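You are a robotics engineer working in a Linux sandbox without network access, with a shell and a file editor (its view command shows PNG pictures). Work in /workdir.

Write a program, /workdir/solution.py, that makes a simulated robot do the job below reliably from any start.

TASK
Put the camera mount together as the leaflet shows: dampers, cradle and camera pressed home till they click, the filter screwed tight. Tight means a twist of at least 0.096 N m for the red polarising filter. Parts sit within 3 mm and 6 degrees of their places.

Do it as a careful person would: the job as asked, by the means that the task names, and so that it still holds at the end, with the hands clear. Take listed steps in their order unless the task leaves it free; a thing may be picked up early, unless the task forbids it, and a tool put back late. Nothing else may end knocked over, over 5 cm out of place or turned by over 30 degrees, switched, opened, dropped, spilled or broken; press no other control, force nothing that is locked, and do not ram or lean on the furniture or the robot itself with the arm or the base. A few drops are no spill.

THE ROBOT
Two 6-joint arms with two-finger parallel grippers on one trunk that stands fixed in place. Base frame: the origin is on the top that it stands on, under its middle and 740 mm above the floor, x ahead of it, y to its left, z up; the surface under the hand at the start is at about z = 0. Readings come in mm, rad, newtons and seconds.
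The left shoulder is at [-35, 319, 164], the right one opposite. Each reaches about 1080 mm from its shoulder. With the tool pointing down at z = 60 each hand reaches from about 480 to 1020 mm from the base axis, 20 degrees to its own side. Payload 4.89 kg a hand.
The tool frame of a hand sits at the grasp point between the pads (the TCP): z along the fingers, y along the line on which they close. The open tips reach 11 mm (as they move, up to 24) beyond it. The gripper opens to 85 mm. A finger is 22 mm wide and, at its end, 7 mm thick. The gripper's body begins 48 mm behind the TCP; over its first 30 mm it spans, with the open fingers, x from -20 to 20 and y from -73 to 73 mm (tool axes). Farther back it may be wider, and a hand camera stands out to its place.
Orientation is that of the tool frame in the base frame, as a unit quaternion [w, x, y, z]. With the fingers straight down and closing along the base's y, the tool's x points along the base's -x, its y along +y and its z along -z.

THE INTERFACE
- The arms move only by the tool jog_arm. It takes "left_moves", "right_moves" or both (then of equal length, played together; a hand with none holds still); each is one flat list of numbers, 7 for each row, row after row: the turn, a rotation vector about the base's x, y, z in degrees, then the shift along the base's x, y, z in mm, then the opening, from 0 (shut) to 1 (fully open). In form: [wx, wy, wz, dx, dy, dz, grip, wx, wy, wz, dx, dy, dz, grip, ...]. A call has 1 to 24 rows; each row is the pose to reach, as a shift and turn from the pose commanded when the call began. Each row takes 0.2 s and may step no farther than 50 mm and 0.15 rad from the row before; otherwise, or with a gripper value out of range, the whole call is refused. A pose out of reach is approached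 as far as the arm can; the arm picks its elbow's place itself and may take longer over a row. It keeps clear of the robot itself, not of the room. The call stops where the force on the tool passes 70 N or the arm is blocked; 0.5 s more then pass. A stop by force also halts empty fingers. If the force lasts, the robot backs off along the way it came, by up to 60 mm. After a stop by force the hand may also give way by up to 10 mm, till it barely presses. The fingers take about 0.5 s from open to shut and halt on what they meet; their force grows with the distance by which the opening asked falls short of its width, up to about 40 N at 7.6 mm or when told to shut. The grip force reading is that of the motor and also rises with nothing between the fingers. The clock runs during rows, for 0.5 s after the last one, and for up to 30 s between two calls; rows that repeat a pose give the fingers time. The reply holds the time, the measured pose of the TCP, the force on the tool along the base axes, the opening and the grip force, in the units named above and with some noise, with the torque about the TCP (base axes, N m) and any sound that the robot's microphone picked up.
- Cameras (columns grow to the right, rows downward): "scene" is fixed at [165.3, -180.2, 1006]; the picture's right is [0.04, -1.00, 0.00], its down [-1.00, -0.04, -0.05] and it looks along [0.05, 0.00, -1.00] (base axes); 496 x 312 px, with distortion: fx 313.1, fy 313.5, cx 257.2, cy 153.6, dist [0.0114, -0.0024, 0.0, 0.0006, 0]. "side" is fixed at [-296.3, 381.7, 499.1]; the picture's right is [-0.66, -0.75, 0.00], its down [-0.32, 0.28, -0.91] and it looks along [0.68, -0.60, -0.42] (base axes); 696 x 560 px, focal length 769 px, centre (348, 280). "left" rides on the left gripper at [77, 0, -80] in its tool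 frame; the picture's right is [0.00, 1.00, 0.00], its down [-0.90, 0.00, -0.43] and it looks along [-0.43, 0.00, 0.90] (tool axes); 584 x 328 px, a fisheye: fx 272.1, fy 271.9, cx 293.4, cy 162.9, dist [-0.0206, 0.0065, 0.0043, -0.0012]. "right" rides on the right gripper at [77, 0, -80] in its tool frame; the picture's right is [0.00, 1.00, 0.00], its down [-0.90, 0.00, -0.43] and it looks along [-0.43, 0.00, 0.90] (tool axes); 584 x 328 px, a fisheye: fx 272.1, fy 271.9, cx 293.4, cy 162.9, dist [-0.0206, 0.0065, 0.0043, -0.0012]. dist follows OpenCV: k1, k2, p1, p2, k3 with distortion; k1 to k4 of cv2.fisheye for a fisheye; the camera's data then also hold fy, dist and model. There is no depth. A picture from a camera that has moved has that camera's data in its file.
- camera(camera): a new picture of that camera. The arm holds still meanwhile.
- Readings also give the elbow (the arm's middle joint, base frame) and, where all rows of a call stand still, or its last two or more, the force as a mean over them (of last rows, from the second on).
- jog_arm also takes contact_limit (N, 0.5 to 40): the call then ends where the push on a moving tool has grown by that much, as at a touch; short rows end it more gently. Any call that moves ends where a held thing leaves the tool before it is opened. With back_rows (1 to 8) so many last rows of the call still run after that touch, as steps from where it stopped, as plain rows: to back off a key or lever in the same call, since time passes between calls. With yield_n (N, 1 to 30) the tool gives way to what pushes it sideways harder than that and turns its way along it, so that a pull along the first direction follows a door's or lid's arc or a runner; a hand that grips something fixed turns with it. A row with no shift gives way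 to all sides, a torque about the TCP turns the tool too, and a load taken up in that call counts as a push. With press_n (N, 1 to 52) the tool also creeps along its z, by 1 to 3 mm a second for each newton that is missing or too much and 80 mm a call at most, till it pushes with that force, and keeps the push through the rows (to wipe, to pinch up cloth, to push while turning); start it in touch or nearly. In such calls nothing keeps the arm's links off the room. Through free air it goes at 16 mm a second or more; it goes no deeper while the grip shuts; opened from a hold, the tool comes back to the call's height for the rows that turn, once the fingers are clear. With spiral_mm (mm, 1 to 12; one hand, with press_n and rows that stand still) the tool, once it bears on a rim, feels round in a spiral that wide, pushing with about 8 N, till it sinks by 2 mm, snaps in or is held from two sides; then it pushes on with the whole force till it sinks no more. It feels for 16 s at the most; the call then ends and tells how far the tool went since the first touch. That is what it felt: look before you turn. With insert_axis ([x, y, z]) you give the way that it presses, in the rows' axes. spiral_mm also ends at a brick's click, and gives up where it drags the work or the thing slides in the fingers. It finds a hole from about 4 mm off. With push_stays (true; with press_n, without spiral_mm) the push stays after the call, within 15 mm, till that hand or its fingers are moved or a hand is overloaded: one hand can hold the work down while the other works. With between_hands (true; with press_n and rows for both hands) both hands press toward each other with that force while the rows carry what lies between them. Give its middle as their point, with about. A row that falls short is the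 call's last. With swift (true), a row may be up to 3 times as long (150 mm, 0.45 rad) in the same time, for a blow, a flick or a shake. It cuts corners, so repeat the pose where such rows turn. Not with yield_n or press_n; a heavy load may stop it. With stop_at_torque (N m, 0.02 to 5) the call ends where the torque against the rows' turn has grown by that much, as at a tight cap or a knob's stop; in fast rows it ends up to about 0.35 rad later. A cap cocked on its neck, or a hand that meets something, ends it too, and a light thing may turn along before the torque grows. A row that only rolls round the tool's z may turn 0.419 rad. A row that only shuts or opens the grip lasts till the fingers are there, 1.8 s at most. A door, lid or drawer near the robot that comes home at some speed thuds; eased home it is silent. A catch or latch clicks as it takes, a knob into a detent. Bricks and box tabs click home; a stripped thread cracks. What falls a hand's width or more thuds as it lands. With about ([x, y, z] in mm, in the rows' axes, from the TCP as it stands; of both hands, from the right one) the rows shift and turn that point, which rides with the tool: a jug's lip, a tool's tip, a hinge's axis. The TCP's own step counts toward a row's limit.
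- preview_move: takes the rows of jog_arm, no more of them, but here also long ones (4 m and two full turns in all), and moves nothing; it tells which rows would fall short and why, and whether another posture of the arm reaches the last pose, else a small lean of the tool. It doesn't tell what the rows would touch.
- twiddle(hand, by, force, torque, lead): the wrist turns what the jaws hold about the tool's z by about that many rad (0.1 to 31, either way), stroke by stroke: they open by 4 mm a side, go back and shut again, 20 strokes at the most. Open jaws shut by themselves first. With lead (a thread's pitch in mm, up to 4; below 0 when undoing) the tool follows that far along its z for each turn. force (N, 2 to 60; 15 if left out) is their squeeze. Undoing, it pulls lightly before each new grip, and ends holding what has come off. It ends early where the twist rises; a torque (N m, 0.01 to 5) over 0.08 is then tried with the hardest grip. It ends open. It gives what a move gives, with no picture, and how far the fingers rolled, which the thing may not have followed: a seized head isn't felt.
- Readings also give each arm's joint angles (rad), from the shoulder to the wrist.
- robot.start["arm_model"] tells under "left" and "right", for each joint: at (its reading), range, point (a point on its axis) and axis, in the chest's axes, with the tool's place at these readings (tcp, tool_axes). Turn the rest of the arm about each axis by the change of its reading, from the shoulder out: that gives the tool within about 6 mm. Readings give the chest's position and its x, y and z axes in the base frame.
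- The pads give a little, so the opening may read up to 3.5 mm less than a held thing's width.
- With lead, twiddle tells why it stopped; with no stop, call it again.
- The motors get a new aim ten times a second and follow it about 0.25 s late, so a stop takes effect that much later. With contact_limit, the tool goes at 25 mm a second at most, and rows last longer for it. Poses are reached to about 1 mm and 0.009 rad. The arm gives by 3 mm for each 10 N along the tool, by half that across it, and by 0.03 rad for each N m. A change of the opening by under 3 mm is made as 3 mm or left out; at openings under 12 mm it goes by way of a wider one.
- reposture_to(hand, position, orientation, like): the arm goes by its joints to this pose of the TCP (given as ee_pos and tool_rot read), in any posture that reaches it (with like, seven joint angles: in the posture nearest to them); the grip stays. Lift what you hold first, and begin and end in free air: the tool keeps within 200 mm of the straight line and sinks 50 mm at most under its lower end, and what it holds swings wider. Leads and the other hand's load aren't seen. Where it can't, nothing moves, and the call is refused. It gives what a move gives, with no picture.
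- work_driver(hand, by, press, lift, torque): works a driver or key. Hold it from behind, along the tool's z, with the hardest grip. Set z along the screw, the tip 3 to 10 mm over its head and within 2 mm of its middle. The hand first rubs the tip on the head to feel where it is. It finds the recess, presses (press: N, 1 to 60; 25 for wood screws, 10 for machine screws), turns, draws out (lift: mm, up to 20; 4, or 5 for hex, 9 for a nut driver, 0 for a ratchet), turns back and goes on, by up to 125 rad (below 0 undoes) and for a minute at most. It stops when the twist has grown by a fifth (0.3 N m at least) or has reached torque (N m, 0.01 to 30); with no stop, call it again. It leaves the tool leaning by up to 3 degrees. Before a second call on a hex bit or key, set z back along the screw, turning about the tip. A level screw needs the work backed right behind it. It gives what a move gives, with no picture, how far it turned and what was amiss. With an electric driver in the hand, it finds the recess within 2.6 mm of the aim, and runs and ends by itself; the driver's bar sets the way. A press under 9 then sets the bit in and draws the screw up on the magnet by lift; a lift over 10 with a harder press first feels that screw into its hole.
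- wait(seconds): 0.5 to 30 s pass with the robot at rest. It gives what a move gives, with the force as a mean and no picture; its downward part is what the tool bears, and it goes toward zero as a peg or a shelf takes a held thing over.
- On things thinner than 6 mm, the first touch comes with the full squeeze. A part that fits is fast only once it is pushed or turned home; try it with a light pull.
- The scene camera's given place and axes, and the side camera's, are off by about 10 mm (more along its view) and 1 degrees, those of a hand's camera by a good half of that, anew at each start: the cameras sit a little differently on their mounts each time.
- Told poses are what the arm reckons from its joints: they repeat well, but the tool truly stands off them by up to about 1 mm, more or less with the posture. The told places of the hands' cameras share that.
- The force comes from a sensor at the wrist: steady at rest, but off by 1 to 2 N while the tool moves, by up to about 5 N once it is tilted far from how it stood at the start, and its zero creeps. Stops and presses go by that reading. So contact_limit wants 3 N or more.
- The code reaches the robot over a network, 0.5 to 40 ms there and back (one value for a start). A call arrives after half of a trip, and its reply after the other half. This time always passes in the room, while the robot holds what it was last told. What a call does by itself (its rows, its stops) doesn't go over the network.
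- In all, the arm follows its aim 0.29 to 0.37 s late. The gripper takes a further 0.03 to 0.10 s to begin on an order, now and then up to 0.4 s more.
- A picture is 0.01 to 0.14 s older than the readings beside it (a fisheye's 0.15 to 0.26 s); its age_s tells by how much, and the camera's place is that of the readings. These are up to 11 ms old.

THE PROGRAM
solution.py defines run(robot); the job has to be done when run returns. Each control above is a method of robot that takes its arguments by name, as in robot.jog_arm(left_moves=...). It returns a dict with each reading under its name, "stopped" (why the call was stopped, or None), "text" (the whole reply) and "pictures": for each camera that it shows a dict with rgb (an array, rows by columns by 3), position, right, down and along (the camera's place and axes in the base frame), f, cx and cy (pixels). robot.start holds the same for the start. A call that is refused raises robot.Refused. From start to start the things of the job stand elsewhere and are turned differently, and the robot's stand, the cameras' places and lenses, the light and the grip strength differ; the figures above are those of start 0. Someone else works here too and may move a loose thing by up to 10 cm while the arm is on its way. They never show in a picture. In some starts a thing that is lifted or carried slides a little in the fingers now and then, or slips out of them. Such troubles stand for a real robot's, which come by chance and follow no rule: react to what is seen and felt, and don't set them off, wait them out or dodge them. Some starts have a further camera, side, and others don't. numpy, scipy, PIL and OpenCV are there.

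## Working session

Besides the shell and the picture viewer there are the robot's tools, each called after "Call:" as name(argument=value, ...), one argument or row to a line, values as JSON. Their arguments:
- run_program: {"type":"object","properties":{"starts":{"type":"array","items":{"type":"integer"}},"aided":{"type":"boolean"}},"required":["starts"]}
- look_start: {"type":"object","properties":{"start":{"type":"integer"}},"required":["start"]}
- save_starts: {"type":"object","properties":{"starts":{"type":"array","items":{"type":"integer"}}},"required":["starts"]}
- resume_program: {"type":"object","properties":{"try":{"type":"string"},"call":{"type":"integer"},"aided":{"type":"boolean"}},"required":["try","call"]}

Start 0 reads:
t: 0.0
left_ee_pos: [382.7, -67.3, 299.8]
left_tool_rot: [0.0, -0.002, 1.0, 0.0]
left_contact_force: [0.0, 0.0, 0.0]
left_moment: [0.0, 0.0, 0.0]
left_finger_gap: 85.1
left_grip_force: 0.0
left_joint angles: [0.754, 0.187, 0.0, 1.485, 1.672, 1.569, 0.757]
left_elbow: [113.0, 361.1, 582.1]
right_ee_pos: [316.7, -353.3, 328.1]
right_tool_rot: [0.001, 0.0, 1.0, 0.0]
right_contact_force: [0.0, 0.0, 0.0]
right_moment: [0.0, 0.0, 0.0]
right_finger_gap: 85.1
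right_grip_force: 0.0
right_joint angles: [-0.278, -0.651, 0.0, 2.047, 1.398, 1.569, -0.278]
right_elbow: [-186.0, -343.1, 501.8]
chest position: [0.1, 0.2, 163.9]
chest axes: [[1.0, 0.0004, 0.0], [-0.0004, 1.0, 0.0], [0.0, 0.0, 1.0]]
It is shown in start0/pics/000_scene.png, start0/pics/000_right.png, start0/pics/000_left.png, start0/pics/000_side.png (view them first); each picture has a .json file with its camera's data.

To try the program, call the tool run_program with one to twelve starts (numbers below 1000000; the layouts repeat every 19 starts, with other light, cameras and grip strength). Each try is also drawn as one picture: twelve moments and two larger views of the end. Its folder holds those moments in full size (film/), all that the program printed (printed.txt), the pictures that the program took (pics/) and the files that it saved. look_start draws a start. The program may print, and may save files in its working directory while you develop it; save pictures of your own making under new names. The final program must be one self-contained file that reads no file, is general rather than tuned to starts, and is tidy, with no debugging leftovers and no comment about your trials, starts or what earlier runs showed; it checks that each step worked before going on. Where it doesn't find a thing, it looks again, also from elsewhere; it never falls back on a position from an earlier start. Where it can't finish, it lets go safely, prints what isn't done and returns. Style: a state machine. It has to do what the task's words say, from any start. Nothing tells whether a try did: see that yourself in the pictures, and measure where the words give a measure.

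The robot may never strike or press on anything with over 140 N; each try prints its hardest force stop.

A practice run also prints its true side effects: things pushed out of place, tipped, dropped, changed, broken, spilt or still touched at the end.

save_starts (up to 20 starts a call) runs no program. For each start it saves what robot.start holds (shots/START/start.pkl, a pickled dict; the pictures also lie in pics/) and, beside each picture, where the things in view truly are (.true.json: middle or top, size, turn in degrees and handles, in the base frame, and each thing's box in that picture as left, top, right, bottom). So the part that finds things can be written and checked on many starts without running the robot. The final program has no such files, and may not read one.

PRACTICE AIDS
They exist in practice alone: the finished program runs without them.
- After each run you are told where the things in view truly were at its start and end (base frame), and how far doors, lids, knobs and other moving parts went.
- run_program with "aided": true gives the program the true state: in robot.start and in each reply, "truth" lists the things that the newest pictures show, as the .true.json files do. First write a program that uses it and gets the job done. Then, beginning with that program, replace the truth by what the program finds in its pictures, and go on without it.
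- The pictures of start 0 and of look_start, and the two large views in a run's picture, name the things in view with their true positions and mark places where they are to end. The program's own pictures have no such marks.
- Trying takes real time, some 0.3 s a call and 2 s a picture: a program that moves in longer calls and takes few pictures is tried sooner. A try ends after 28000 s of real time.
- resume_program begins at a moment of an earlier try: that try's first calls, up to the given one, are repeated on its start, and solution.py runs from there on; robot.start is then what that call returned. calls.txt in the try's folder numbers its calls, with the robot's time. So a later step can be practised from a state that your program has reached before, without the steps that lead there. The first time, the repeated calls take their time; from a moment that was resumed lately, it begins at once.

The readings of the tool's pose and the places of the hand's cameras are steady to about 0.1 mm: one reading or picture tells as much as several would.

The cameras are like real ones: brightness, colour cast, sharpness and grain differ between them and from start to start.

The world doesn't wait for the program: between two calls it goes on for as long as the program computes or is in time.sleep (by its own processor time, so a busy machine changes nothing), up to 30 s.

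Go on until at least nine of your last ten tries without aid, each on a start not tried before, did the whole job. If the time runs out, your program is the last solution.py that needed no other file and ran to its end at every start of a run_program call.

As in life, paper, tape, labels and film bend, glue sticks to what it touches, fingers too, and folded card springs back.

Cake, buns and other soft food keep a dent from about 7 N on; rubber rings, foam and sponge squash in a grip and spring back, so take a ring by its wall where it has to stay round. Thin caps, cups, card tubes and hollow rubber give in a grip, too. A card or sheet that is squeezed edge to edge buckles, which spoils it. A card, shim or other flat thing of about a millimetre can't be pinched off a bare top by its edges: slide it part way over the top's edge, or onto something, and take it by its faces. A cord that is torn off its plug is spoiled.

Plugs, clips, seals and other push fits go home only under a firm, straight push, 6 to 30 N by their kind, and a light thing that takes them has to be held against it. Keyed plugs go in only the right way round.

```bash
cd /workdir; ls -laR . | head -50; cat start0/pics/*.json; nproc; python3 -c "import cv2, scipy, numpy; print(cv2.__version__, scipy.__version__, numpy.__version__)"
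```

```text
.:
total 16
drwxr-xr-x  4 agent agent 4096 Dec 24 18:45 .
drwxr-xr-x 22 root  root  4096 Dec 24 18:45 ..
drwxr-xr-x  2 agent agent 4096 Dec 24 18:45 pics
drwxr-xr-x  3 agent agent 4096 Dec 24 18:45 start0

./pics:
total 8
drwxr-xr-x 2 agent agent 4096 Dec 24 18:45 .
drwxr-xr-x 4 agent agent 4096 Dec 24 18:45 ..

./start0:
total 12
drwxr-xr-x 3 agent agent 4096 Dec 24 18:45 .
drwxr-xr-x 4 agent agent 4096 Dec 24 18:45 ..
drwxr-xr-x 2 agent agent 4096 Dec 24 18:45 pics

./start0/pics:
total 1368
drwxr-xr-x 2 agent agent   4096 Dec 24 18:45 .
drwxr-xr-x 3 agent agent   4096 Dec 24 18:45 ..
-rw-r--r-- 1 agent agent    269 Jan  1  1970 000_left.json
-rw-r--r-- 1 agent agent 287802 Jan  1  1970 000_left.png
-rw-r--r-- 1 agent agent    268 Jan  1  1970 000_right.json
-rw-r--r-- 1 agent agent 251844 Jan  1  1970 000_right.png
-rw-r--r-- 1 agent agent    271 Jan  1  1970 000_scene.json
-rw-r--r-- 1 agent agent 246566 Jan  1  1970 000_scene.png
-rw-r--r-- 1 agent agent    197 Jan  1  1970 000_side.json
-rw-r--r-- 1 agent agent 578699 Jan  1  1970 000_side.png
{"position": [306.4, -67.7, 380.0], "right": [-0.0025, 1.0, 0.0015], "down": [0.9037, 0.0016, 0.4283], "along": [0.4283, 0.0024, -0.9037], "f": 272.1, "cx": 293.4, "cy": 162.9, "fy": 271.9, "dist": [-0.0206, 0.0065, 0.0043, -0.0012], "model": "fisheye", "age_s": 0.205}{"position": [240.3, -353.2, 407.9], "right": [0.001, 1.0, 0.0027], "down": [0.9027, -0.002, 0.4302], "along": [0.4302, 0.0021, -0.9027], "f": 272.1, "cx": 293.4, "cy": 162.9, "fy": 271.9, "dist": [-0.0206, 0.0065, 0.0043, -0.0012], "model": "fisheye", "age_s": 0.228}{"position": [165.3, -180.2, 1006.0], "right": [0.0415, -0.9991, 0.0], "down": [-0.9979, -0.0414, -0.0498], "along": [0.0497, 0.0021, -0.9988], "f": 313.1, "cx": 257.2, "cy": 153.6, "fy":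 313.5, "dist": [0.0114, -0.0024, 0.0, 0.0006, 0], "model": "radial", "age_s": 0.03}{"position": [-296.3, 381.7, 499.1], "right": [-0.6596, -0.7516, 0.0], "down": [-0.3192, 0.2802, -0.9053], "along": [0.6804, -0.5972, -0.4247], "f": 769.3, "cx": 348.0, "cy": 280.0, "age_s": 0.045}2
4.12.0 1.16.1 2.3.5
```

View /workdir/start0/pics/000_scene.png

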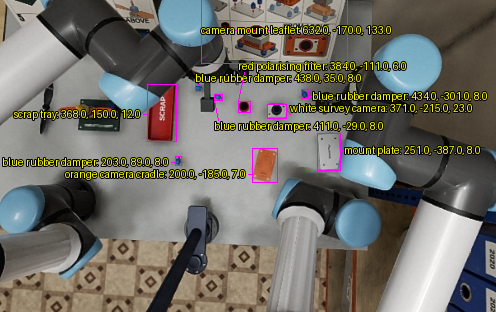

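View /workdir/start0/pics/000_right.png

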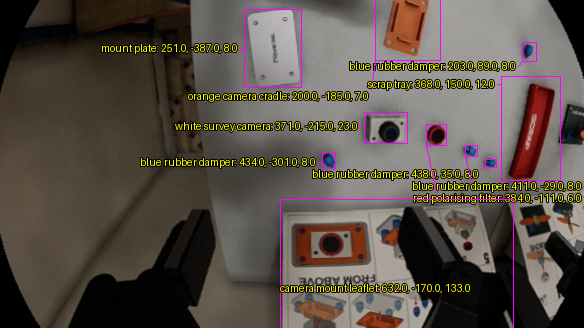

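View /workdir/start0/pics/000_left.png

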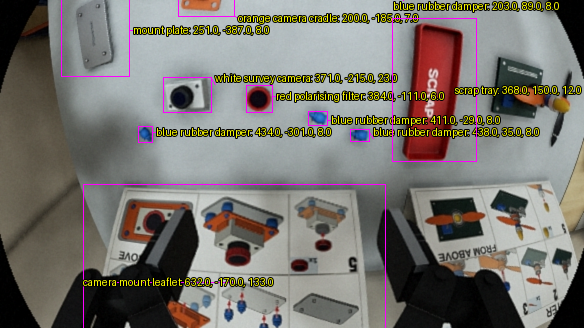

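View /workdir/start0/pics/000_side.png

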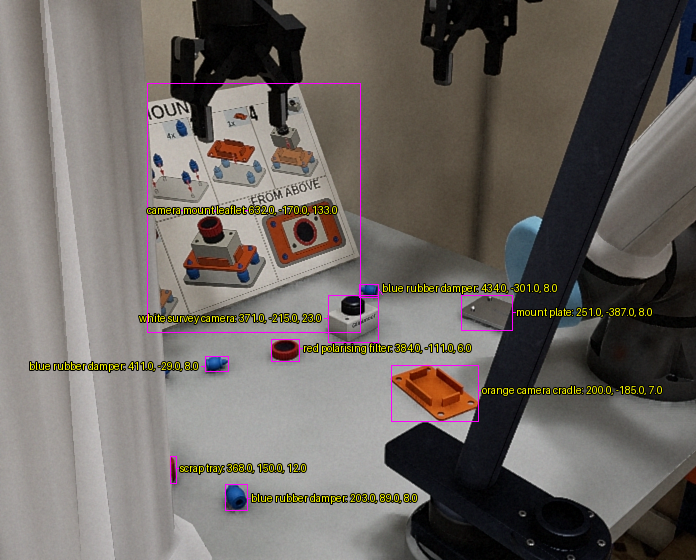

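Call:
save_starts(
  starts=[0,1,2,3,4,5,6,7,8,9,10,11,12,13,14,15,16,17,18],
)

```text
shots/0: start.pkl, pics/000_scene.true.json, pics/000_right.true.json, pics/000_left.true.json, pics/000_side.true.json
shots/1: start.pkl, pics/000_scene.true.json, pics/000_right.true.json, pics/000_left.true.json, pics/000_side.true.json
shots/2: start.pkl, pics/000_scene.true.json, pics/000_right.true.json, pics/000_left.true.json, pics/000_side.true.json
shots/3: start.pkl, pics/000_scene.true.json, pics/000_right.true.json, pics/000_left.true.json, pics/000_side.true.json
shots/4: start.pkl, pics/000_scene.true.json, pics/000_right.true.json, pics/000_left.true.json, pics/000_side.true.json
shots/5: start.pkl, pics/000_scene.true.json, pics/000_right.true.json, pics/000_left.true.json, pics/000_side.true.json
shots/6: start.pkl, pics/000_scene.true.json, pics/000_right.true.json, pics/000_left.true.json, pics/000_side.true.json
shots/7: start.pkl, pics/000_scene.true.json, pics/000_right.true.json, pics/000_left.true.json, pics/000_side.true.json
shots/8: start.pkl, pics/000_scene.true.json, pics/000_right.true.json, pics/000_left.true.json, pics/000_side.true.json
shots/9: start.pkl, pics/000_scene.true.json, pics/000_right.true.json, pics/000_left.true.json, pics/000_side.true.json
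shots/10: start.pkl, pics/000_scene.true.json, pics/000_right.true.json, pics/000_left.true.json, pics/000_side.true.json
shots/11: start.pkl, pics/000_scene.true.json, pics/000_right.true.json, pics/000_left.true.json, pics/000_side.true.json
shots/12: start.pkl, pics/000_scene.true.json, pics/000_right.true.json, pics/000_left.true.json, pics/000_side.true.json
shots/13: start.pkl, pics/000_scene.true.json, pics/000_right.true.json, pics/000_left.true.json, pics/000_side.true.json
shots/14: start.pkl, pics/000_scene.true.json, pics/000_right.true.json, pics/000_left.true.json, pics/000_side.true.json
shots/15: start.pkl, pics/000_scene.true.json, pics/000_right.true.json, pics/000_left.true.json, pics/000_side.true.json
shots/16: start.pkl, pics/000_scene.true.json, pics/000_right.true.json, pics/000_left.true.json, pics/000_side.true.json
shots/17: start.pkl, pics/000_scene.true.json, pics/000_right.true.json, pics/000_left.true.json, pics/000_side.true.json
shots/18: start.pkl, pics/000_scene.true.json, pics/000_right.true.json, pics/000_left.true.json, pics/000_side.true.json
```

```bash
cd /workdir; ls -R shots/0 shots/1; cat shots/0/pics/000_scene.true.json; echo; python3 -c "
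import pickle
s=pickle.load(open('shots/0/start.pkl','rb'))
for k,v in s.items():
    if k=='pictures':
        for c,p in v.items(): print(c,{a:(b if a!='rgb' else b.shape) for a,b in p.items()})
    else: print(k,v)
"
```

```text
shots/0:
pics
start.pkl

shots/0/pics:
000_left.json
000_left.png
000_left.true.json
000_right.json
000_right.png
000_right.true.json
000_scene.json
000_scene.png
000_scene.true.json
000_side.json
000_side.png
000_side.true.json

shots/1:
pics
start.pkl

shots/1/pics:
000_left.json
000_left.png
000_left.true.json
000_right.json
000_right.png
000_right.true.json
000_scene.json
000_scene.png
000_scene.true.json
000_side.json
000_side.png
000_side.true.json
{"time_s": 0.0, "things": [{"name": "mount plate", "centre": [251.0, -387.0, 8.0], "size": [112.0, 66.0, 16.0], "yaw": -174.0, "tilt": 0, "foot_top_z": [0.0, 16.0], "box": [317, 133, 340, 170]}, {"name": "blue rubber damper", "centre": [438.0, 35.0, 8.0], "size": [17.0, 17.0, 26.0], "yaw": 82.0, "tilt": 90, "foot_top_z": [0.0, 17.0], "box": [195, 85, 203, 91]}, {"name": "blue rubber damper", "centre": [411.0, -29.0, 8.0], "size": [17.0, 17.0, 26.0], "yaw": 68.0, "tilt": 90, "foot_top_z": [0.0, 17.0], "box": [214, 94, 222, 100]}, {"name": "blue rubber damper", "centre": [434.0, -301.0, 8.0], "size": [17.0, 17.0, 26.0], "yaw": -149.0, "tilt": 90, "foot_top_z": [0.0, 17.0], "box": [301, 89, 308, 98]}, {"name": "blue rubber damper", "centre": [203.0, 89.0, 8.0], "size": [17.0, 17.0, 26.0], "yaw": 166.0, "tilt": 90, "foot_top_z": [0.0, 17.0], "box": [175, 156, 181, 165]}, {"name": "orange camera cradle", "centre": [200.0, -185.0, 7.0], "size": [100.0, 58.0, 14.0], "yaw": 169.0, "tilt": 0, "foot_top_z": [0.0, 14.0], "box": [252, 148, 277, 182]}, {"name": "white survey camera", "centre": [371.0, -215.0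, 23.0], "size": [58.0, 40.0, 46.0], "yaw": -87.0, "tilt": 0, "foot_top_z": [0.0, 46.0], "box": [267, 104, 286, 118]}, {"name": "red polarising filter", "centre": [384.0, -111.0, 6.0], "size": [35.0, 35.0, 11.0], "yaw": -37.0, "tilt": 0, "foot_top_z": [0.0, 11.0], "box": [238, 101, 250, 112]}, {"name": "camera mount leaflet", "centre": [632.0, -170.0, 133.0], "size": [420.0, 193.0, 265.0], "yaw": -90.0, "tilt": 0, "foot_top_z": [0.0, 265.0], "box": [201, -8, 347, 63]}, {"name": "scrap tray", "centre": [368.0, 150.0, 12.0], "size": [210.0, 75.0, 24.0], "yaw": 0.0, "tilt": 0, "foot_top_z": [0.0, 24.0], "box": [147, 84, 176, 141]}]}
stopped None
text t: 0.0
left_ee_pos: [382.7, -67.3, 299.8]
left_tool_rot: [0.0, -0.002, 1.0, 0.0]
left_contact_force: [0.0, 0.0, 0.0]
left_moment: [0.0, 0.0, 0.0]
left_finger_gap: 85.1
left_grip_force: 0.0
left_joint angles: [0.754, 0.187, 0.0, 1.485, 1.672, 1.569, 0.757]
left_elbow: [113.0, 361.1, 582.1]
right_ee_pos: [316.7, -353.3, 328.1]
right_tool_rot: [0.001, 0.0, 1.0, 0.0]
right_contact_force: [0.0, 0.0, 0.0]
right_moment: [0.0, 0.0, 0.0]
right_finger_gap: 85.1
right_grip_force: 0.0
right_joint angles: [-0.278, -0.651, 0.0, 2.047, 1.398, 1.569, -0.278]
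right_elbow: [-186.0, -343.1, 501.8]
chest position: [0.1, 0.2, 163.9]
chest axes: [[1.0, 0.0004, 0.0], [-0.0004, 1.0, 0.0], [0.0, 0.0, 1.0]]
t 0.0
left_ee_pos [382.7, -67.3, 299.8]
left_tool_rot [0.0, -0.002, 1.0, 0.0]
left_contact_force [0.0, 0.0, 0.0]
left_moment [0.0, 0.0, 0.0]
left_finger_gap 85.1
left_grip_force 0.0
left_joint angles [0.754, 0.187, 0.0, 1.485, 1.672, 1.569, 0.757]
left_elbow [113.0, 361.1, 582.1]
right_ee_pos [316.7, -353.3, 328.1]
right_tool_rot [0.001, 0.0, 1.0, 0.0]
right_contact_force [0.0, 0.0, 0.0]
right_moment [0.0, 0.0, 0.0]
right_finger_gap 85.1
right_grip_force 0.0
right_joint angles [-0.278, -0.651, 0.0, 2.047, 1.398, 1.569, -0.278]
right_elbow [-186.0, -343.1, 501.8]
chest position [0.1, 0.2, 163.9]
chest axes [[1.0, 0.0004, 0.0], [-0.0004, 1.0, 0.0], [0.0, 0.0, 1.0]]
scene {'position': array([ 165.3, -180.2, 1006. ]), 'right': array([ 0.0415, -0.9991,  0.    ]), 'down': array([-0.9979, -0.0414, -0.0498]), 'along': array([ 0.0497,  0.0021, -0.9988]), 'f': 313.1, 'cx': 257.2, 'cy': 153.6, 'fy': 313.5, 'dist': array([ 0.0114, -0.0024,  0.    ,  0.0006,  0.    ]), 'model': 'radial', 'age_s': 0.03, 'rgb': (312, 496, 3)}
right {'position': array([ 240.3, -353.2,  407.9]), 'right': array([0.001 , 1.    , 0.0027]), 'down': array([ 0.9027, -0.002 ,  0.4302]), 'along': array([ 0.4302,  0.0021, -0.9027]), 'f': 272.1, 'cx': 293.4, 'cy': 162.9, 'fy': 271.9, 'dist': array([-0.0206,  0.0065,  0.0043, -0.0012]), 'model': 'fisheye', 'age_s': 0.228, 'rgb': (328, 584, 3)}
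left {'position': array([306.4, -67.7, 380. ]), 'right': array([-0.0025,  1.    ,  0.0015]), 'down': array([0.9037, 0.0016, 0.4283]), 'along': array([ 0.4283,  0.0024, -0.9037]), 'f': 272.1, 'cx': 293.4, 'cy': 162.9, 'fy': 271.9, 'dist': array([-0.0206,  0.0065,  0.0043, -0.0012]), 'model': 'fisheye', 'age_s': 0.205, 'rgb': (328, 584, 3)}
side {'position': array([-296.3,  381.7,  499.1]), 'right': array([-0.6596, -0.7516,  0.    ]), 'down': array([-0.3192,  0.2802, -0.9053]), 'along': array([ 0.6804, -0.5972, -0.4247]), 'f': 769.3, 'cx': 348.0, 'cy': 280.0, 'age_s': 0.045, 'rgb': (560, 696, 3)}
arm_model {'left': {'at': [0.75416, 0.18727, 0.0, 1.4851, 1.6722, 1.56975, 0.75765], 'range': [[-2.96706, 2.96706], [-1.65806, 1.95477], [0.0, 0.0], [0.03491, 2.86234], [-1.15192, 4.76475], [-2.96706, 2.96706], [-3.05433, 3.05433]], 'point': [[60.0, 420.0, 0.0], [-34.5, 319.4, 0.0], [-34.5, 319.4, 0.0], [112.9, 360.7, 417.6], [397.1, 93.7, 377.8], [310.1, 1.1, 377.8], [382.9, -67.4, 277.8]], 'axis': [[0.0, 0.0, -1.0], [0.6847, 0.7288, 0.0], [0.0, 0.0, 0.0], [0.6847, 0.7288, 0.0], [-0.6847, -0.7288, 0.0], [0.7288, -0.6847, -0.0002], [0.0009, 0.0006, 1.0]], 'slides': [False, False, False, False, False, False, False], 'tcp': [382.8, -67.5, 135.7], 'tool_axes': [[-1.0, -0.0033, 0.0009], [-0.0033, 1.0, -0.0006], [-0.0009, -0.0006, -1.0]]}, 'right': {'at': [-0.27716, -0.65136, 0.0, 2.04762, 1.39731, 1.56975, -0.27733], 'range': [[-2.96706, 2.96706], [-1.65806, 1.95477], [0.0, 0.0], [0.03491, 2.86234], [-1.15192, 4.76475], [-2.96706, 2.96706], [-3.05433, 3.05433]], 'point': [[60.0, -420.0, 0.0], [97.8, -287.3, 0.0], [97.8, -287.3, 0.0], [-185.9, -342.8, 338.0], [185.4, -448.4, 406.1], [220.2, -326.3, 406.1], [316.5, -353.5, 306.2]], 'axis': [[0.0, 0.0, 1.0], [0.2736, 0.9618, 0.0], [0.0,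 0.0, 0.0], [0.2736, 0.9618, 0.0], [-0.2736, -0.9618, 0.0], [-0.9618, 0.2736, -0.0009], [0.0012, 0.0007, -1.0]], 'slides': [False, False, False, False, False, False, False], 'tcp': [316.6, -353.4, 164.1], 'tool_axes': [[-1.0, -0.0001, -0.0012], [-0.0001, 1.0, 0.0007], [0.0012, 0.0007, -1.0]]}}
```

```bash
cd /workdir; mkdir -p tools v; cat > tools/layouts.py <<'E'
import pickle,json,glob
import numpy as np
for i in range(19):
    s=pickle.load(open(f'shots/{i}/start.pkl','rb'))
    th={}
    for f in sorted(glob.glob(f'shots/{i}/pics/*.true.json')):
        for t in json.load(open(f))['things']:
            th[(t['name'],tuple(t['centre']))]=t
    print('==',i,list(s['pictures']),s['left_ee_pos'],s['right_ee_pos'],s['left_tool_rot'],s['right_tool_rot'], s['chest position'], s['pictures']['scene']['position'])
    for k,t in sorted(th.items()):
        print('  ',t['name'],t['centre'],t['size'],t['yaw'],t['tilt'],{a:b for a,b in t.items() if a not in('name','centre','size','yaw','tilt','box','foot_top_z')} or '')
E
python3 tools/layouts.py
```

```text
== 0 ['scene', 'right', 'left', 'side'] [382.7, -67.3, 299.8] [316.7, -353.3, 328.1] [0.0, -0.002, 1.0, 0.0] [0.001, 0.0, 1.0, 0.0] [0.1, 0.2, 163.9] [ 165.3 -180.2 1006. ]
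   blue rubber damper [203.0, 89.0, 8.0] [17.0, 17.0, 26.0] 166.0 90 
   blue rubber damper [411.0, -29.0, 8.0] [17.0, 17.0, 26.0] 68.0 90 
   blue rubber damper [434.0, -301.0, 8.0] [17.0, 17.0, 26.0] -149.0 90 
   blue rubber damper [438.0, 35.0, 8.0] [17.0, 17.0, 26.0] 82.0 90 
   camera mount leaflet [632.0, -170.0, 133.0] [420.0, 193.0, 265.0] -90.0 0 
   mount plate [251.0, -387.0, 8.0] [112.0, 66.0, 16.0] -174.0 0 
   orange camera cradle [200.0, -185.0, 7.0] [100.0, 58.0, 14.0] 169.0 0 
   red polarising filter [384.0, -111.0, 6.0] [35.0, 35.0, 11.0] -37.0 0 
   scrap tray [368.0, 150.0, 12.0] [210.0, 75.0, 24.0] 0.0 0 
   white survey camera [371.0, -215.0, 23.0] [58.0, 40.0, 46.0] -87.0 0 
== 1 ['scene', 'right', 'left', 'side'] [469.1, -70.3, 252.7] [280.9, -382.5, 313.1] [-0.002, -0.001, 1.0, -0.001] [0.0, -0.001, 1.0, 0.0] [0.0, 0.0, 164.0] [ 86.  -41.8 983.8]
   blue rubber damper [136.0, -222.0, 8.0] [17.0, 17.0, 26.0] -32.0 90 
   blue rubber damper [255.0, -13.0, 8.0] [17.0, 17.0, 26.0] -157.0 90 
   blue rubber damper [314.0, -139.0, 8.0] [17.0, 17.0, 26.0] -80.0 90 
   blue rubber damper [362.0, -354.0, 8.0] [17.0, 17.0, 26.0] 122.0 90 
   camera mount leaflet [624.0, -154.0, 133.0] [420.0, 193.0, 265.0] -89.0 0 
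   mount plate [341.0, -248.0, 8.0] [112.0, 66.0, 16.0] -54.0 0 
   orange camera cradle [428.0, -75.0, 7.0] [100.0, 58.0, 14.0] 168.0 0 
   red polarising filter [477.0, -359.0, 6.0] [35.0, 35.0, 11.0] 145.0 0 
   scrap tray [368.0, 150.0, 12.0] [210.0, 75.0, 24.0] 0.0 0 
   white survey camera [230.0, -161.0, 23.0] [58.0, 40.0, 46.0] 8.0 0 
== 2 ['scene', 'right', 'left', 'side'] [384.4, -53.4, 312.6] [307.3, -469.5, 289.4] [0.0, 0.0, 1.0, 0.0] [0.001, -0.001, 1.0, 0.0] [0.0, 0.2, 164.0] [-35.4 -67.8 942.7]
   blue clamp washer [338.0, 300.0, 85.0] [22.0, 22.0, 8.0] -90.0 0 
   blue rubber damper [168.0, -156.0, 8.0] [17.0, 17.0, 26.0] 68.0 90 
   blue rubber damper [169.0, -105.0, 8.0] [17.0, 17.0, 26.0] 146.0 90 
   blue rubber damper [251.0, -92.0, 8.0] [17.0, 17.0, 26.0] 157.0 90 
   blue rubber damper [391.0, -19.0, 8.0] [17.0, 17.0, 26.0] 52.0 90 
   camera mount leaflet [617.0, -158.0, 133.0] [420.0, 193.0, 265.0] -86.0 0 
   knurled propeller nut [338.0, 300.0, 96.0] [28.0, 28.0, 13.0] -90.0 0 
   mount plate [374.0, -265.0, 8.0] [112.0, 66.0, 16.0] 60.0 0 
   new propeller [338.0, 300.0, 76.0] [178.0, 24.0, 11.0] -90.0 0 
   orange camera cradle [399.0, -114.0, 7.0] [100.0, 58.0, 14.0] 163.0 0 
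   red polarising filter [309.0, -434.0, 6.0] [35.0, 35.0, 11.0] 0.0 0 
   scrap tray [368.0, 100.0, 12.0] [210.0, 75.0, 24.0] 0.0 0 
   white survey camera [235.0, -185.0, 23.0] [58.0, 40.0, 46.0] -98.0 0 
   yellow spinner cone [338.0, 300.0, 116.0] [20.0, 20.0, 26.0] -90.0 0 
== 3 ['scene', 'right', 'left', 'side'] [474.1, -9.9, 260.1] [308.7, -359.9, 245.7] [0.001, -0.001, 1.0, 0.001] [0.0, -0.001, 1.0, 0.0] [0.1, 0.0, 164.2] [ 115.5 -119.1  990.7]
   blue clamp washer [338.0, 350.0, 85.0] [22.0, 22.0, 8.0] -90.0 0 
   blue rubber damper [104.0, -38.0, 8.0] [17.0, 17.0, 26.0] 153.0 90 
   blue rubber damper [202.0, -64.0, 8.0] [17.0, 17.0, 26.0] -62.0 90 
   blue rubber damper [325.0, -219.0, 8.0] [17.0, 17.0, 26.0] -91.0 90 
   blue rubber damper [380.0, 0.0, 8.0] [17.0, 17.0, 26.0] -25.0 90 
   camera mount leaflet [631.0, -136.0, 133.0] [420.0, 193.0, 265.0] -91.0 0 
   knurled propeller nut [338.0, 350.0, 96.0] [28.0, 28.0, 13.0] -90.0 0 
   mount plate [226.0, -191.0, 8.0] [112.0, 66.0, 16.0] 123.0 0 
   new propeller [338.0, 350.0, 76.0] [178.0, 24.0, 11.0] -90.0 0 
   orange camera cradle [359.0, -103.0, 7.0] [100.0, 58.0, 14.0] -164.0 0 
   red polarising filter [385.0, -268.0, 6.0] [35.0, 35.0, 11.0] 168.0 0 
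   scrap tray [368.0, 150.0, 12.0] [210.0, 75.0, 24.0] 0.0 0 
   thruster leaflet [632.0, 350.0, 133.0] [420.0, 193.0, 265.0] -90.0 0 
   white survey camera [255.0, -385.0, 23.0] [58.0, 40.0, 46.0] 39.0 0 
   yellow spinner cone [338.0, 350.0, 116.0] [20.0, 20.0, 26.0] -90.0 0 
== 4 ['scene', 'right', 'left', 'side'] [474.5, -3.8, 245.4] [262.8, -395.7, 343.2] [0.0, 0.001, 1.0, 0.001] [0.001, -0.001, 1.0, -0.001] [0.1, -0.0, 164.0] [ 40.3 -66.3 889.7]
   blue clamp washer [338.0, 350.0, 85.0] [22.0, 22.0, 8.0] -90.0 0 
   blue rubber damper [190.0, -95.0, 8.0] [17.0, 17.0, 26.0] 9.0 90 
   blue rubber damper [362.0, -62.0, 8.0] [17.0, 17.0, 26.0] -33.0 90 
   blue rubber damper [390.0, -283.0, 8.0] [17.0, 17.0, 26.0] -178.0 90 
   blue rubber damper [472.0, -192.0, 8.0] [17.0, 17.0, 26.0] -90.0 90 
   camera mount leaflet [607.0, -155.0, 133.0] [420.0, 193.0, 265.0] -89.0 0 
   knurled propeller nut [338.0, 350.0, 96.0] [28.0, 28.0, 13.0] -90.0 0 
   mount plate [289.0, -324.0, 8.0] [112.0, 66.0, 16.0] -167.0 0 
   new propeller [338.0, 350.0, 76.0] [178.0, 24.0, 11.0] -90.0 0 
   orange camera cradle [407.0, 29.0, 7.0] [100.0, 58.0, 14.0] -26.0 0 
   red polarising filter [356.0, -232.0, 6.0] [35.0, 35.0, 11.0] -142.0 0 
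   scrap tray [368.0, 150.0, 12.0] [210.0, 75.0, 24.0] 0.0 0 
   thruster leaflet [632.0, 350.0, 133.0] [420.0, 193.0, 265.0] -90.0 0 
   white survey camera [366.0, -139.0, 23.0] [58.0, 40.0, 46.0] 155.0 0 
   yellow spinner cone [338.0, 350.0, 116.0] [20.0, 20.0, 26.0] -90.0 0 
== 5 ['scene', 'right', 'left', 'side'] [386.8, -37.4, 327.0] [466.5, -533.7, 308.9] [0.0, 0.0, 1.0, 0.0] [0.0, 0.0, 1.0, 0.0] [0.1, 0.1, 164.0] [  89.2 -106.9  986. ]
   blue rubber damper [251.0, -179.0, 8.0] [17.0, 17.0, 26.0] -135.0 90 
   blue rubber damper [394.0, -120.0, 8.0] [17.0, 17.0, 26.0] 44.0 90 
   blue rubber damper [395.0, -265.0, 8.0] [17.0, 17.0, 26.0] -122.0 90 
   blue rubber damper [467.0, -88.0, 8.0] [17.0, 17.0, 26.0] 18.0 90 
   camera mount leaflet [628.0, -173.0, 133.0] [420.0, 193.0, 265.0] -90.0 0 
   mount plate [209.0, -298.0, 8.0] [112.0, 66.0, 16.0] -25.0 0 
   orange camera cradle [322.0, -45.0, 7.0] [100.0, 58.0, 14.0] 161.0 0 
   red polarising filter [315.0, -264.0, 6.0] [35.0, 35.0, 11.0] 167.0 0 
   scrap tray [368.0, 150.0, 12.0] [210.0, 75.0, 24.0] 0.0 0 
   white survey camera [474.0, -245.0, 23.0] [58.0, 40.0, 46.0] -78.0 0 
   yellow spinner cone [338.0, 350.0, 116.0] [20.0, 20.0, 26.0] -90.0 0 
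== 6 ['scene', 'right', 'left', 'side'] [560.5, -23.1, 329.8] [391.8, -469.7, 296.3] [0.0, -0.001, 1.0, 0.0] [0.0, 0.0, 1.0, 0.0] [0.0, 0.0, 164.0] [  10.5 -209.8  954.8]
   blue rubber damper [173.0, -47.0, 8.0] [17.0, 17.0, 26.0] 155.0 90 
   blue rubber damper [267.0, -41.0, 8.0] [17.0, 17.0, 26.0] -116.0 90 
   blue rubber damper [298.0, -100.0, 8.0] [17.0, 17.0, 26.0] 103.0 90 
   blue rubber damper [364.0, -269.0, 8.0] [17.0, 17.0, 26.0] 80.0 90 
   camera mount leaflet [526.0, -220.0, 133.0] [420.0, 193.0, 265.0] -90.0 0 
   mount plate [255.0, -205.0, 8.0] [112.0, 66.0, 16.0] -46.0 0 
   orange camera cradle [75.0, -214.0, 7.0] [100.0, 58.0, 14.0] -133.0 0 
   red polarising filter [282.0, -336.0, 6.0] [35.0, 35.0, 11.0] 128.0 0 
   white survey camera [275.0, -436.0, 23.0] [58.0, 40.0, 46.0] 24.0 0 
== 7 ['scene', 'right', 'left', 'side'] [383.7, -57.9, 326.2] [296.6, -371.1, 341.1] [-0.001, 0.0, 1.0, 0.0] [-0.001, 0.0, 1.0, 0.0] [0.1, -0.1, 163.9] [ -77.4 -139.3  922.1]
   blue rubber damper [270.0, -256.0, 8.0] [17.0, 17.0, 26.0] -155.0 90 
   blue rubber damper [353.0, -364.0, 8.0] [17.0, 17.0, 26.0] -173.0 90 
   blue rubber damper [418.0, -251.0, 8.0] [17.0, 17.0, 26.0] 138.0 90 
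   blue rubber damper [452.0, -199.0, 8.0] [17.0, 17.0, 26.0] -153.0 90 
   camera mount leaflet [632.0, -170.0, 133.0] [420.0, 193.0, 265.0] -90.0 0 
   mount plate [181.0, -79.0, 8.0] [112.0, 66.0, 16.0] -59.0 0 
   orange camera cradle [401.0, -2.0, 7.0] [100.0, 58.0, 14.0] 60.0 0 
   red polarising filter [328.0, -110.0, 6.0] [35.0, 35.0, 11.0] 60.0 0 
   ring binder [40.0, -730.0, 450.0] [78.0, 285.0, 318.0] -180.0 0 
   scrap tray [368.0, 150.0, 12.0] [210.0, 75.0, 24.0] 0.0 0 
   white survey camera [344.0, -272.0, 23.0] [58.0, 40.0, 46.0] -118.0 0 
== 8 ['scene', 'right', 'left', 'side'] [561.3, 5.8, 240.6] [454.2, -497.6, 318.6] [0.0, -0.001, 1.0, 0.0] [0.0, 0.0, 1.0, -0.001] [-0.2, 0.1, 164.1] [ 253.5  -80.4 1005. ]
   blue rubber damper [215.0, 39.0, 8.0] [17.0, 17.0, 26.0] -49.0 90 
   blue rubber damper [369.0, -78.0, 8.0] [17.0, 17.0, 26.0] -94.0 90 
   blue rubber damper [399.0, -307.0, 8.0] [17.0, 17.0, 26.0] -138.0 90 
   blue rubber damper [424.0, -182.0, 8.0] [17.0, 17.0, 26.0] 55.0 90 
   camera mount leaflet [617.0, -144.0, 133.0] [420.0, 193.0, 265.0] -87.0 0 
   mount plate [173.0, -101.0, 8.0] [112.0, 66.0, 16.0] 62.0 0 
   new propeller [338.0, 350.0, 76.0] [178.0, 24.0, 11.0] -90.0 0 
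   orange camera cradle [347.0, 3.0, 7.0] [100.0, 58.0, 14.0] 35.0 0 
   red polarising filter [379.0, -415.0, 6.0] [35.0, 35.0, 11.0] 51.0 0 
   scrap tray [368.0, 150.0, 12.0] [210.0, 75.0, 24.0] 0.0 0 
   thruster leaflet [632.0, 350.0, 133.0] [420.0, 193.0, 265.0] -90.0 0 
   white survey camera [160.0, -244.0, 23.0] [58.0, 40.0, 46.0] 29.0 0 
== 9 ['scene', 'right', 'left', 'side'] [473.3, -33.1, 262.3] [396.4, -456.2, 316.1] [0.0, 0.0, 1.0, -0.001] [0.0, 0.0, 1.0, 0.001] [0.2, 0.0, 164.2] [ 56.5  22.5 890. ]
   blue rubber damper [229.0, -219.0, 8.0] [17.0, 17.0, 26.0] -114.0 90 
   blue rubber damper [256.0, -155.0, 8.0] [17.0, 17.0, 26.0] 135.0 90 
   blue rubber damper [285.0, -243.0, 8.0] [17.0, 17.0, 26.0] 180.0 90 
   blue rubber damper [335.0, -104.0, 8.0] [17.0, 17.0, 26.0] 108.0 90 
   camera mount leaflet [532.0, -170.0, 133.0] [420.0, 193.0, 265.0] -90.0 0 
   mount plate [351.0, -2.0, 8.0] [112.0, 66.0, 16.0] -95.0 0 
   orange camera cradle [190.0, -51.0, 7.0] [100.0, 58.0, 14.0] -177.0 0 
   red polarising filter [202.0, -159.0, 6.0] [35.0, 35.0, 11.0] 7.0 0 
   scrap tray [268.0, 150.0, 12.0] [210.0, 75.0, 24.0] 0.0 0 
   thruster leaflet [532.0, 350.0, 133.0] [420.0, 193.0, 265.0] -90.0 0 
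   white survey camera [305.0, -362.0, 23.0] [58.0, 40.0, 46.0] 45.0 0 
== 10 ['scene', 'right', 'left', 'side'] [640.5, 92.1, 277.7] [635.7, -350.2, 258.9] [-0.001, 0.0, 1.0, 0.0] [0.0, 0.0, 1.0, 0.0] [0.1, -0.1, 164.0] [376.  611.4 613.9]
   blue clamp washer [338.0, 350.0, 85.0] [22.0, 22.0, 8.0] -90.0 0 
   blue rubber damper [156.0, 8.0, 8.0] [17.0, 17.0, 26.0] 129.0 90 
   blue rubber damper [363.0, 25.0, 8.0] [17.0, 17.0, 26.0] -86.0 90 
   blue rubber damper [419.0, 21.0, 8.0] [17.0, 17.0, 26.0] 22.0 90 
   blue rubber damper [487.0, -306.0, 8.0] [17.0, 17.0, 26.0] -176.0 90 
   camera mount leaflet [633.0, -161.0, 133.0] [420.0, 193.0, 265.0] -90.0 0 
   knurled propeller nut [338.0, 350.0, 96.0] [28.0, 28.0, 13.0] -90.0 0 
   mount plate [361.0, -113.0, 8.0] [112.0, 66.0, 16.0] 126.0 0 
   new propeller [338.0, 350.0, 76.0] [178.0, 24.0, 11.0] -90.0 0 
   orange camera cradle [374.0, -366.0, 7.0] [100.0, 58.0, 14.0] -114.0 0 
   red polarising filter [194.0, -237.0, 6.0] [35.0, 35.0, 11.0] 64.0 0 
   scrap tray [368.0, 150.0, 12.0] [210.0, 75.0, 24.0] 0.0 0 
   thruster leaflet [632.0, 350.0, 133.0] [420.0, 193.0, 265.0] -90.0 0 
   white survey camera [174.0, -64.0, 23.0] [58.0, 40.0, 46.0] 84.0 0 
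   yellow spinner cone [338.0, 350.0, 116.0] [20.0, 20.0, 26.0] -90.0 0 
== 11 ['scene', 'right', 'left', 'side'] [475.1, -3.8, 296.0] [503.2, -592.7, 286.6] [0.0, -0.001, 1.0, 0.0] [0.0, 0.0, 1.0, 0.0] [0.1, -0.1, 164.1] [ 415.3 -115.7 1033.9]
   blue rubber damper [100.0, -205.0, 8.0] [17.0, 17.0, 26.0] -57.0 90 
   blue rubber damper [134.0, -145.0, 8.0] [17.0, 17.0, 26.0] -142.0 90 
   blue rubber damper [172.0, 20.0, 8.0] [17.0, 17.0, 26.0] -171.0 90 
   blue rubber damper [243.0, -302.0, 8.0] [17.0, 17.0, 26.0] 96.0 90 
   camera mount leaflet [525.0, -142.0, 133.0] [420.0, 193.0, 265.0] -92.0 0 
   mount plate [238.0, -170.0, 8.0] [112.0, 66.0, 16.0] -90.0 0 
   orange camera cradle [358.0, 14.0, 7.0] [100.0, 58.0, 14.0] 106.0 0 
   red polarising filter [337.0, -389.0, 6.0] [35.0, 35.0, 11.0] -151.0 0 
   scrap tray [268.0, 150.0, 12.0] [210.0, 75.0, 24.0] 0.0 0 
   thruster leaflet [532.0, 350.0, 133.0] [420.0, 193.0, 265.0] -90.0 0 
   white survey camera [343.0, -162.0, 23.0] [58.0, 40.0, 46.0] 141.0 0 
== 12 ['scene', 'right', 'left', 'side'] [383.5, -60.5, 298.6] [317.8, -790.1, 260.0] [0.0, -0.001, 1.0, 0.0] [0.0, 0.0, 1.0, 0.0] [-0.1, 0.1, 164.1] [ 253.  -157.9 1443.1]
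   blue rubber damper [56.0, -264.0, 8.0] [17.0, 17.0, 26.0] 24.0 90 
   blue rubber damper [57.0, -127.0, 8.0] [17.0, 17.0, 26.0] -146.0 90 
   blue rubber damper [170.0, -277.0, 8.0] [17.0, 17.0, 26.0] -155.0 90 
   blue rubber damper [286.0, -176.0, 8.0] [17.0, 17.0, 26.0] -117.0 90 
   camera mount leaflet [524.0, -179.0, 133.0] [420.0, 193.0, 265.0] -90.0 0 
   mount plate [346.0, -107.0, 8.0] [112.0, 66.0, 16.0] 178.0 0 
   orange camera cradle [162.0, -153.0, 7.0] [100.0, 58.0, 14.0] -35.0 0 
   red polarising filter [225.0, -385.0, 6.0] [35.0, 35.0, 11.0] -128.0 0 
   ring binder [-60.0, -730.0, 450.0] [78.0, 285.0, 318.0] -180.0 0 
   scrap tray [268.0, 150.0, 12.0] [210.0, 75.0, 24.0] 0.0 0 
   white survey camera [249.0, -310.0, 23.0] [58.0, 40.0, 46.0] 157.0 0 
== 13 ['scene', 'right', 'left', 'side'] [560.4, -25.4, 330.8] [480.9, -533.1, 333.3] [-0.001, 0.0, 1.0, 0.0] [0.0, -0.001, 1.0, 0.001] [-0.0, -0.1, 164.0] [ 142.7 -458.3  975.5]
   blue rubber damper [335.0, -139.0, 8.0] [17.0, 17.0, 26.0] -68.0 90 
   blue rubber damper [378.0, -291.0, 8.0] [17.0, 17.0, 26.0] -113.0 90 
   blue rubber damper [380.0, -27.0, 8.0] [17.0, 17.0, 26.0] -14.0 90 
   blue rubber damper [433.0, -231.0, 8.0] [17.0, 17.0, 26.0] 147.0 90 
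   camera mount leaflet [614.0, -194.0, 133.0] [420.0, 193.0, 265.0] -87.0 0 
   mount plate [422.0, -124.0, 8.0] [112.0, 66.0, 16.0] -55.0 0 
   orange camera cradle [251.0, 0.0, 7.0] [100.0, 58.0, 14.0] -110.0 0 
   red polarising filter [291.0, -251.0, 6.0] [35.0, 35.0, 11.0] 71.0 0 
   scrap tray [368.0, 150.0, 12.0] [210.0, 75.0, 24.0] 0.0 0 
   white survey camera [214.0, -345.0, 23.0] [58.0, 40.0, 46.0] 67.0 0 
== 14 ['scene', 'right', 'left', 'side'] [471.8, -52.8, 279.7] [407.6, -562.5, 320.0] [0.0, 0.0, 1.0, -0.001] [0.001, 0.002, 1.0, 0.0] [-0.0, -0.0, 163.9] [ 72.2  25.2 957.6]
   blue clamp washer [288.0, 300.0, 85.0] [22.0, 22.0, 8.0] -90.0 0 
   blue rubber damper [196.0, -11.0, 8.0] [17.0, 17.0, 26.0] -90.0 90 
   blue rubber damper [234.0, -176.0, 8.0] [17.0, 17.0, 26.0] -81.0 90 
   blue rubber damper [279.0, 12.0, 8.0] [17.0, 17.0, 26.0] 112.0 90 
   blue rubber damper [324.0, -228.0, 8.0] [17.0, 17.0, 26.0] 54.0 90 
   camera mount leaflet [533.0, -237.0, 133.0] [420.0, 193.0, 265.0] -87.0 0 
   knurled propeller nut [288.0, 300.0, 96.0] [28.0, 28.0, 13.0] -90.0 0 
   mount plate [264.0, -327.0, 8.0] [112.0, 66.0, 16.0] 121.0 0 
   new propeller [288.0, 300.0, 76.0] [178.0, 24.0, 11.0] -90.0 0 
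   orange camera cradle [310.0, -93.0, 7.0] [100.0, 58.0, 14.0] -159.0 0 
   red polarising filter [382.0, -203.0, 6.0] [35.0, 35.0, 11.0] -109.0 0 
   scrap tray [318.0, 100.0, 12.0] [210.0, 75.0, 24.0] 0.0 0 
   thruster leaflet [582.0, 300.0, 133.0] [420.0, 193.0, 265.0] -90.0 0 
   white survey camera [125.0, -179.0, 23.0] [58.0, 40.0, 46.0] 6.0 0 
   yellow spinner cone [288.0, 300.0, 116.0] [20.0, 20.0, 26.0] -90.0 0 
== 15 ['scene', 'right', 'left', 'side'] [560.6, -7.2, 333.0] [476.9, -641.1, 300.2] [-0.001, 0.001, 1.0, 0.0] [0.001, -0.001, 1.0, -0.001] [-0.1, -0.0, 164.2] [-103.7  -48.9  834.8]
   blue rubber damper [104.0, -284.0, 8.0] [17.0, 17.0, 26.0] -54.0 90 
   blue rubber damper [217.0, 66.0, 8.0] [17.0, 17.0, 26.0] 79.0 90 
   blue rubber damper [264.0, -176.0, 8.0] [17.0, 17.0, 26.0] 173.0 90 
   blue rubber damper [363.0, -243.0, 8.0] [17.0, 17.0, 26.0] -81.0 90 
   camera mount leaflet [532.0, -170.0, 133.0] [420.0, 193.0, 265.0] -90.0 0 
   mount plate [247.0, -423.0, 8.0] [112.0, 66.0, 16.0] -167.0 0 
   orange camera cradle [297.0, 7.0, 7.0] [100.0, 58.0, 14.0] 171.0 0 
   red polarising filter [200.0, -63.0, 6.0] [35.0, 35.0, 11.0] 12.0 0 
   thruster leaflet [532.0, 350.0, 133.0] [420.0, 193.0, 265.0] -90.0 0 
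   white survey camera [183.0, -168.0, 23.0] [58.0, 40.0, 46.0] -136.0 0 
== 16 ['scene', 'right', 'left', 'side'] [472.2, -48.0, 296.3] [548.1, -536.7, 345.6] [0.0, 0.0, 1.0, 0.0] [0.0, 0.0, 1.0, -0.001] [0.0, -0.3, 164.2] [ 103.2 -216.1 1075.2]
   blue clamp washer [338.0, 300.0, 85.0] [22.0, 22.0, 8.0] -90.0 0 
   blue rubber damper [111.0, -32.0, 8.0] [17.0, 17.0, 26.0] -28.0 90 
   blue rubber damper [208.0, -200.0, 8.0] [17.0, 17.0, 26.0] -145.0 90 
   blue rubber damper [351.0, -19.0, 8.0] [17.0, 17.0, 26.0] -41.0 90 
   blue rubber damper [444.0, -11.0, 8.0] [17.0, 17.0, 26.0] 137.0 90 
   camera mount leaflet [632.0, -204.0, 133.0] [420.0, 193.0, 265.0] -89.0 0 
   knurled propeller nut [338.0, 300.0, 96.0] [28.0, 28.0, 13.0] -90.0 0 
   mount plate [364.0, -188.0, 8.0] [112.0, 66.0, 16.0] 78.0 0 
   new propeller [338.0, 300.0, 76.0] [178.0, 24.0, 11.0] -90.0 0 
   orange camera cradle [473.0, -222.0, 7.0] [100.0, 58.0, 14.0] 111.0 0 
   red polarising filter [200.0, -76.0, 6.0] [35.0, 35.0, 11.0] -42.0 0 
   scrap tray [368.0, 100.0, 12.0] [210.0, 75.0, 24.0] 0.0 0 
   thruster leaflet [632.0, 300.0, 133.0] [420.0, 193.0, 265.0] -90.0 0 
   white survey camera [396.0, -342.0, 23.0] [58.0, 40.0, 46.0] -61.0 0 
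   yellow spinner cone [338.0, 300.0, 116.0] [20.0, 20.0, 26.0] -90.0 0 
== 17 ['scene', 'right', 'left', 'side'] [384.9, -54.8, 306.2] [305.9, -470.6, 341.3] [0.001, 0.001, 1.0, 0.0] [0.0, 0.0, 1.0, -0.001] [0.1, 0.1, 163.9] [ 132.7 -148.   942.6]
   blue clamp washer [338.0, 300.0, 85.0] [22.0, 22.0, 8.0] -90.0 0 
   blue rubber damper [206.0, -139.0, 8.0] [17.0, 17.0, 26.0] -130.0 90 
   blue rubber damper [239.0, -70.0, 8.0] [17.0, 17.0, 26.0] 85.0 90 
   blue rubber damper [267.0, -153.0, 8.0] [17.0, 17.0, 26.0] -85.0 90 
   blue rubber damper [280.0, -89.0, 8.0] [17.0, 17.0, 26.0] 102.0 90 
   camera mount leaflet [582.0, -282.0, 133.0] [420.0, 193.0, 265.0] -99.0 0 
   knurled propeller nut [338.0, 300.0, 96.0] [28.0, 28.0, 13.0] -90.0 0 
   mount plate [291.0, -232.0, 8.0] [112.0, 66.0, 16.0] -174.0 0 
   new propeller [338.0, 300.0, 76.0] [178.0, 24.0, 11.0] -90.0 0 
   orange camera cradle [430.0, -4.0, 7.0] [100.0, 58.0, 14.0] -171.0 0 
   red polarising filter [418.0, -157.0, 6.0] [35.0, 35.0, 11.0] -176.0 0 
   scrap tray [368.0, 100.0, 12.0] [210.0, 75.0, 24.0] 0.0 0 
   white survey camera [291.0, -343.0, 23.0] [58.0, 40.0, 46.0] -92.0 0 
   yellow spinner cone [338.0, 300.0, 116.0] [20.0, 20.0, 26.0] -90.0 0 
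== 18 ['scene', 'right', 'left', 'side'] [475.4, -5.7, 259.6] [443.5, -502.4, 291.7] [0.0, -0.001, 1.0, 0.0] [0.0, -0.001, 1.0, 0.001] [-0.1, -0.2, 163.9] [ 144.5 -366.7  981.3]
   blue clamp washer [338.0, 250.0, 85.0] [22.0, 22.0, 8.0] -90.0 0 
   blue rubber damper [197.0, -382.0, 8.0] [17.0, 17.0, 26.0] -8.0 90 
   blue rubber damper [324.0, -219.0, 8.0] [17.0, 17.0, 26.0] -84.0 90 
   blue rubber damper [339.0, -152.0, 8.0] [17.0, 17.0, 26.0] 101.0 90 
   blue rubber damper [379.0, -215.0, 8.0] [17.0, 17.0, 26.0] 95.0 90 
   camera mount leaflet [630.0, -290.0, 133.0] [420.0, 193.0, 265.0] -91.0 0 
   knurled propeller nut [338.0, 250.0, 96.0] [28.0, 28.0, 13.0] -90.0 0 
   mount plate [358.0, -479.0, 8.0] [112.0, 66.0, 16.0] -178.0 0 
   new propeller [338.0, 250.0, 76.0] [178.0, 24.0, 11.0] -90.0 0 
   orange camera cradle [349.0, -361.0, 7.0] [100.0, 58.0, 14.0] -9.0 0 
   red polarising filter [452.0, -198.0, 6.0] [35.0, 35.0, 11.0] 97.0 0 
   scrap tray [368.0, 50.0, 12.0] [210.0, 75.0, 24.0] 0.0 0 
   thruster leaflet [632.0, 250.0, 133.0] [420.0, 193.0, 265.0] -90.0 0 
   white survey camera [174.0, -146.0, 23.0] [58.0, 40.0, 46.0] 63.0 0 
   yellow spinner cone [338.0, 250.0, 116.0] [20.0, 20.0, 26.0] -90.0 0 
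```

```bash
cd /workdir; cat > tools/sheet.py <<'E'
import sys,cv2,numpy as np
def sheet(files,out,cols=2,scale=1.0):
    ims=[cv2.imread(f) for f in files]
    ims=[cv2.resize(i,None,fx=scale,fy=scale,interpolation=cv2.INTER_CUBIC if scale>1 else cv2.INTER_AREA) for i in ims]
    h=max(i.shape[0] for i in ims);w=max(i.shape[1] for i in ims)
    rows=(len(ims)+cols-1)//cols
    S=np.zeros((rows*h,cols*w,3),np.uint8)
    for k,i in enumerate(ims):
        S[k//cols*h:k//cols*h+i.shape[0],k%cols*w:k%cols*w+i.shape[1]]=i
        cv2.putText(S,'/'.join(files[k].split('/')[-3:]),(k%cols*w+3,k//cols*h+12),0,0.4,(0,255,255),1)
    cv2.imwrite(out,S)
if __name__=='__main__':
    sheet(sys.argv[4:],sys.argv[1],int(sys.argv[2]),float(sys.argv[3]))
E
python3 tools/sheet.py v/a.png 4 0.9 $(for i in $(seq 0 18); do echo shots/$i/pics/000_scene.png; done)
python3 tools/sheet.py v/b.png 3 1 $(for i in $(seq 0 11); do echo shots/$i/pics/000_left.png; done)
```

```text
(no output)
```

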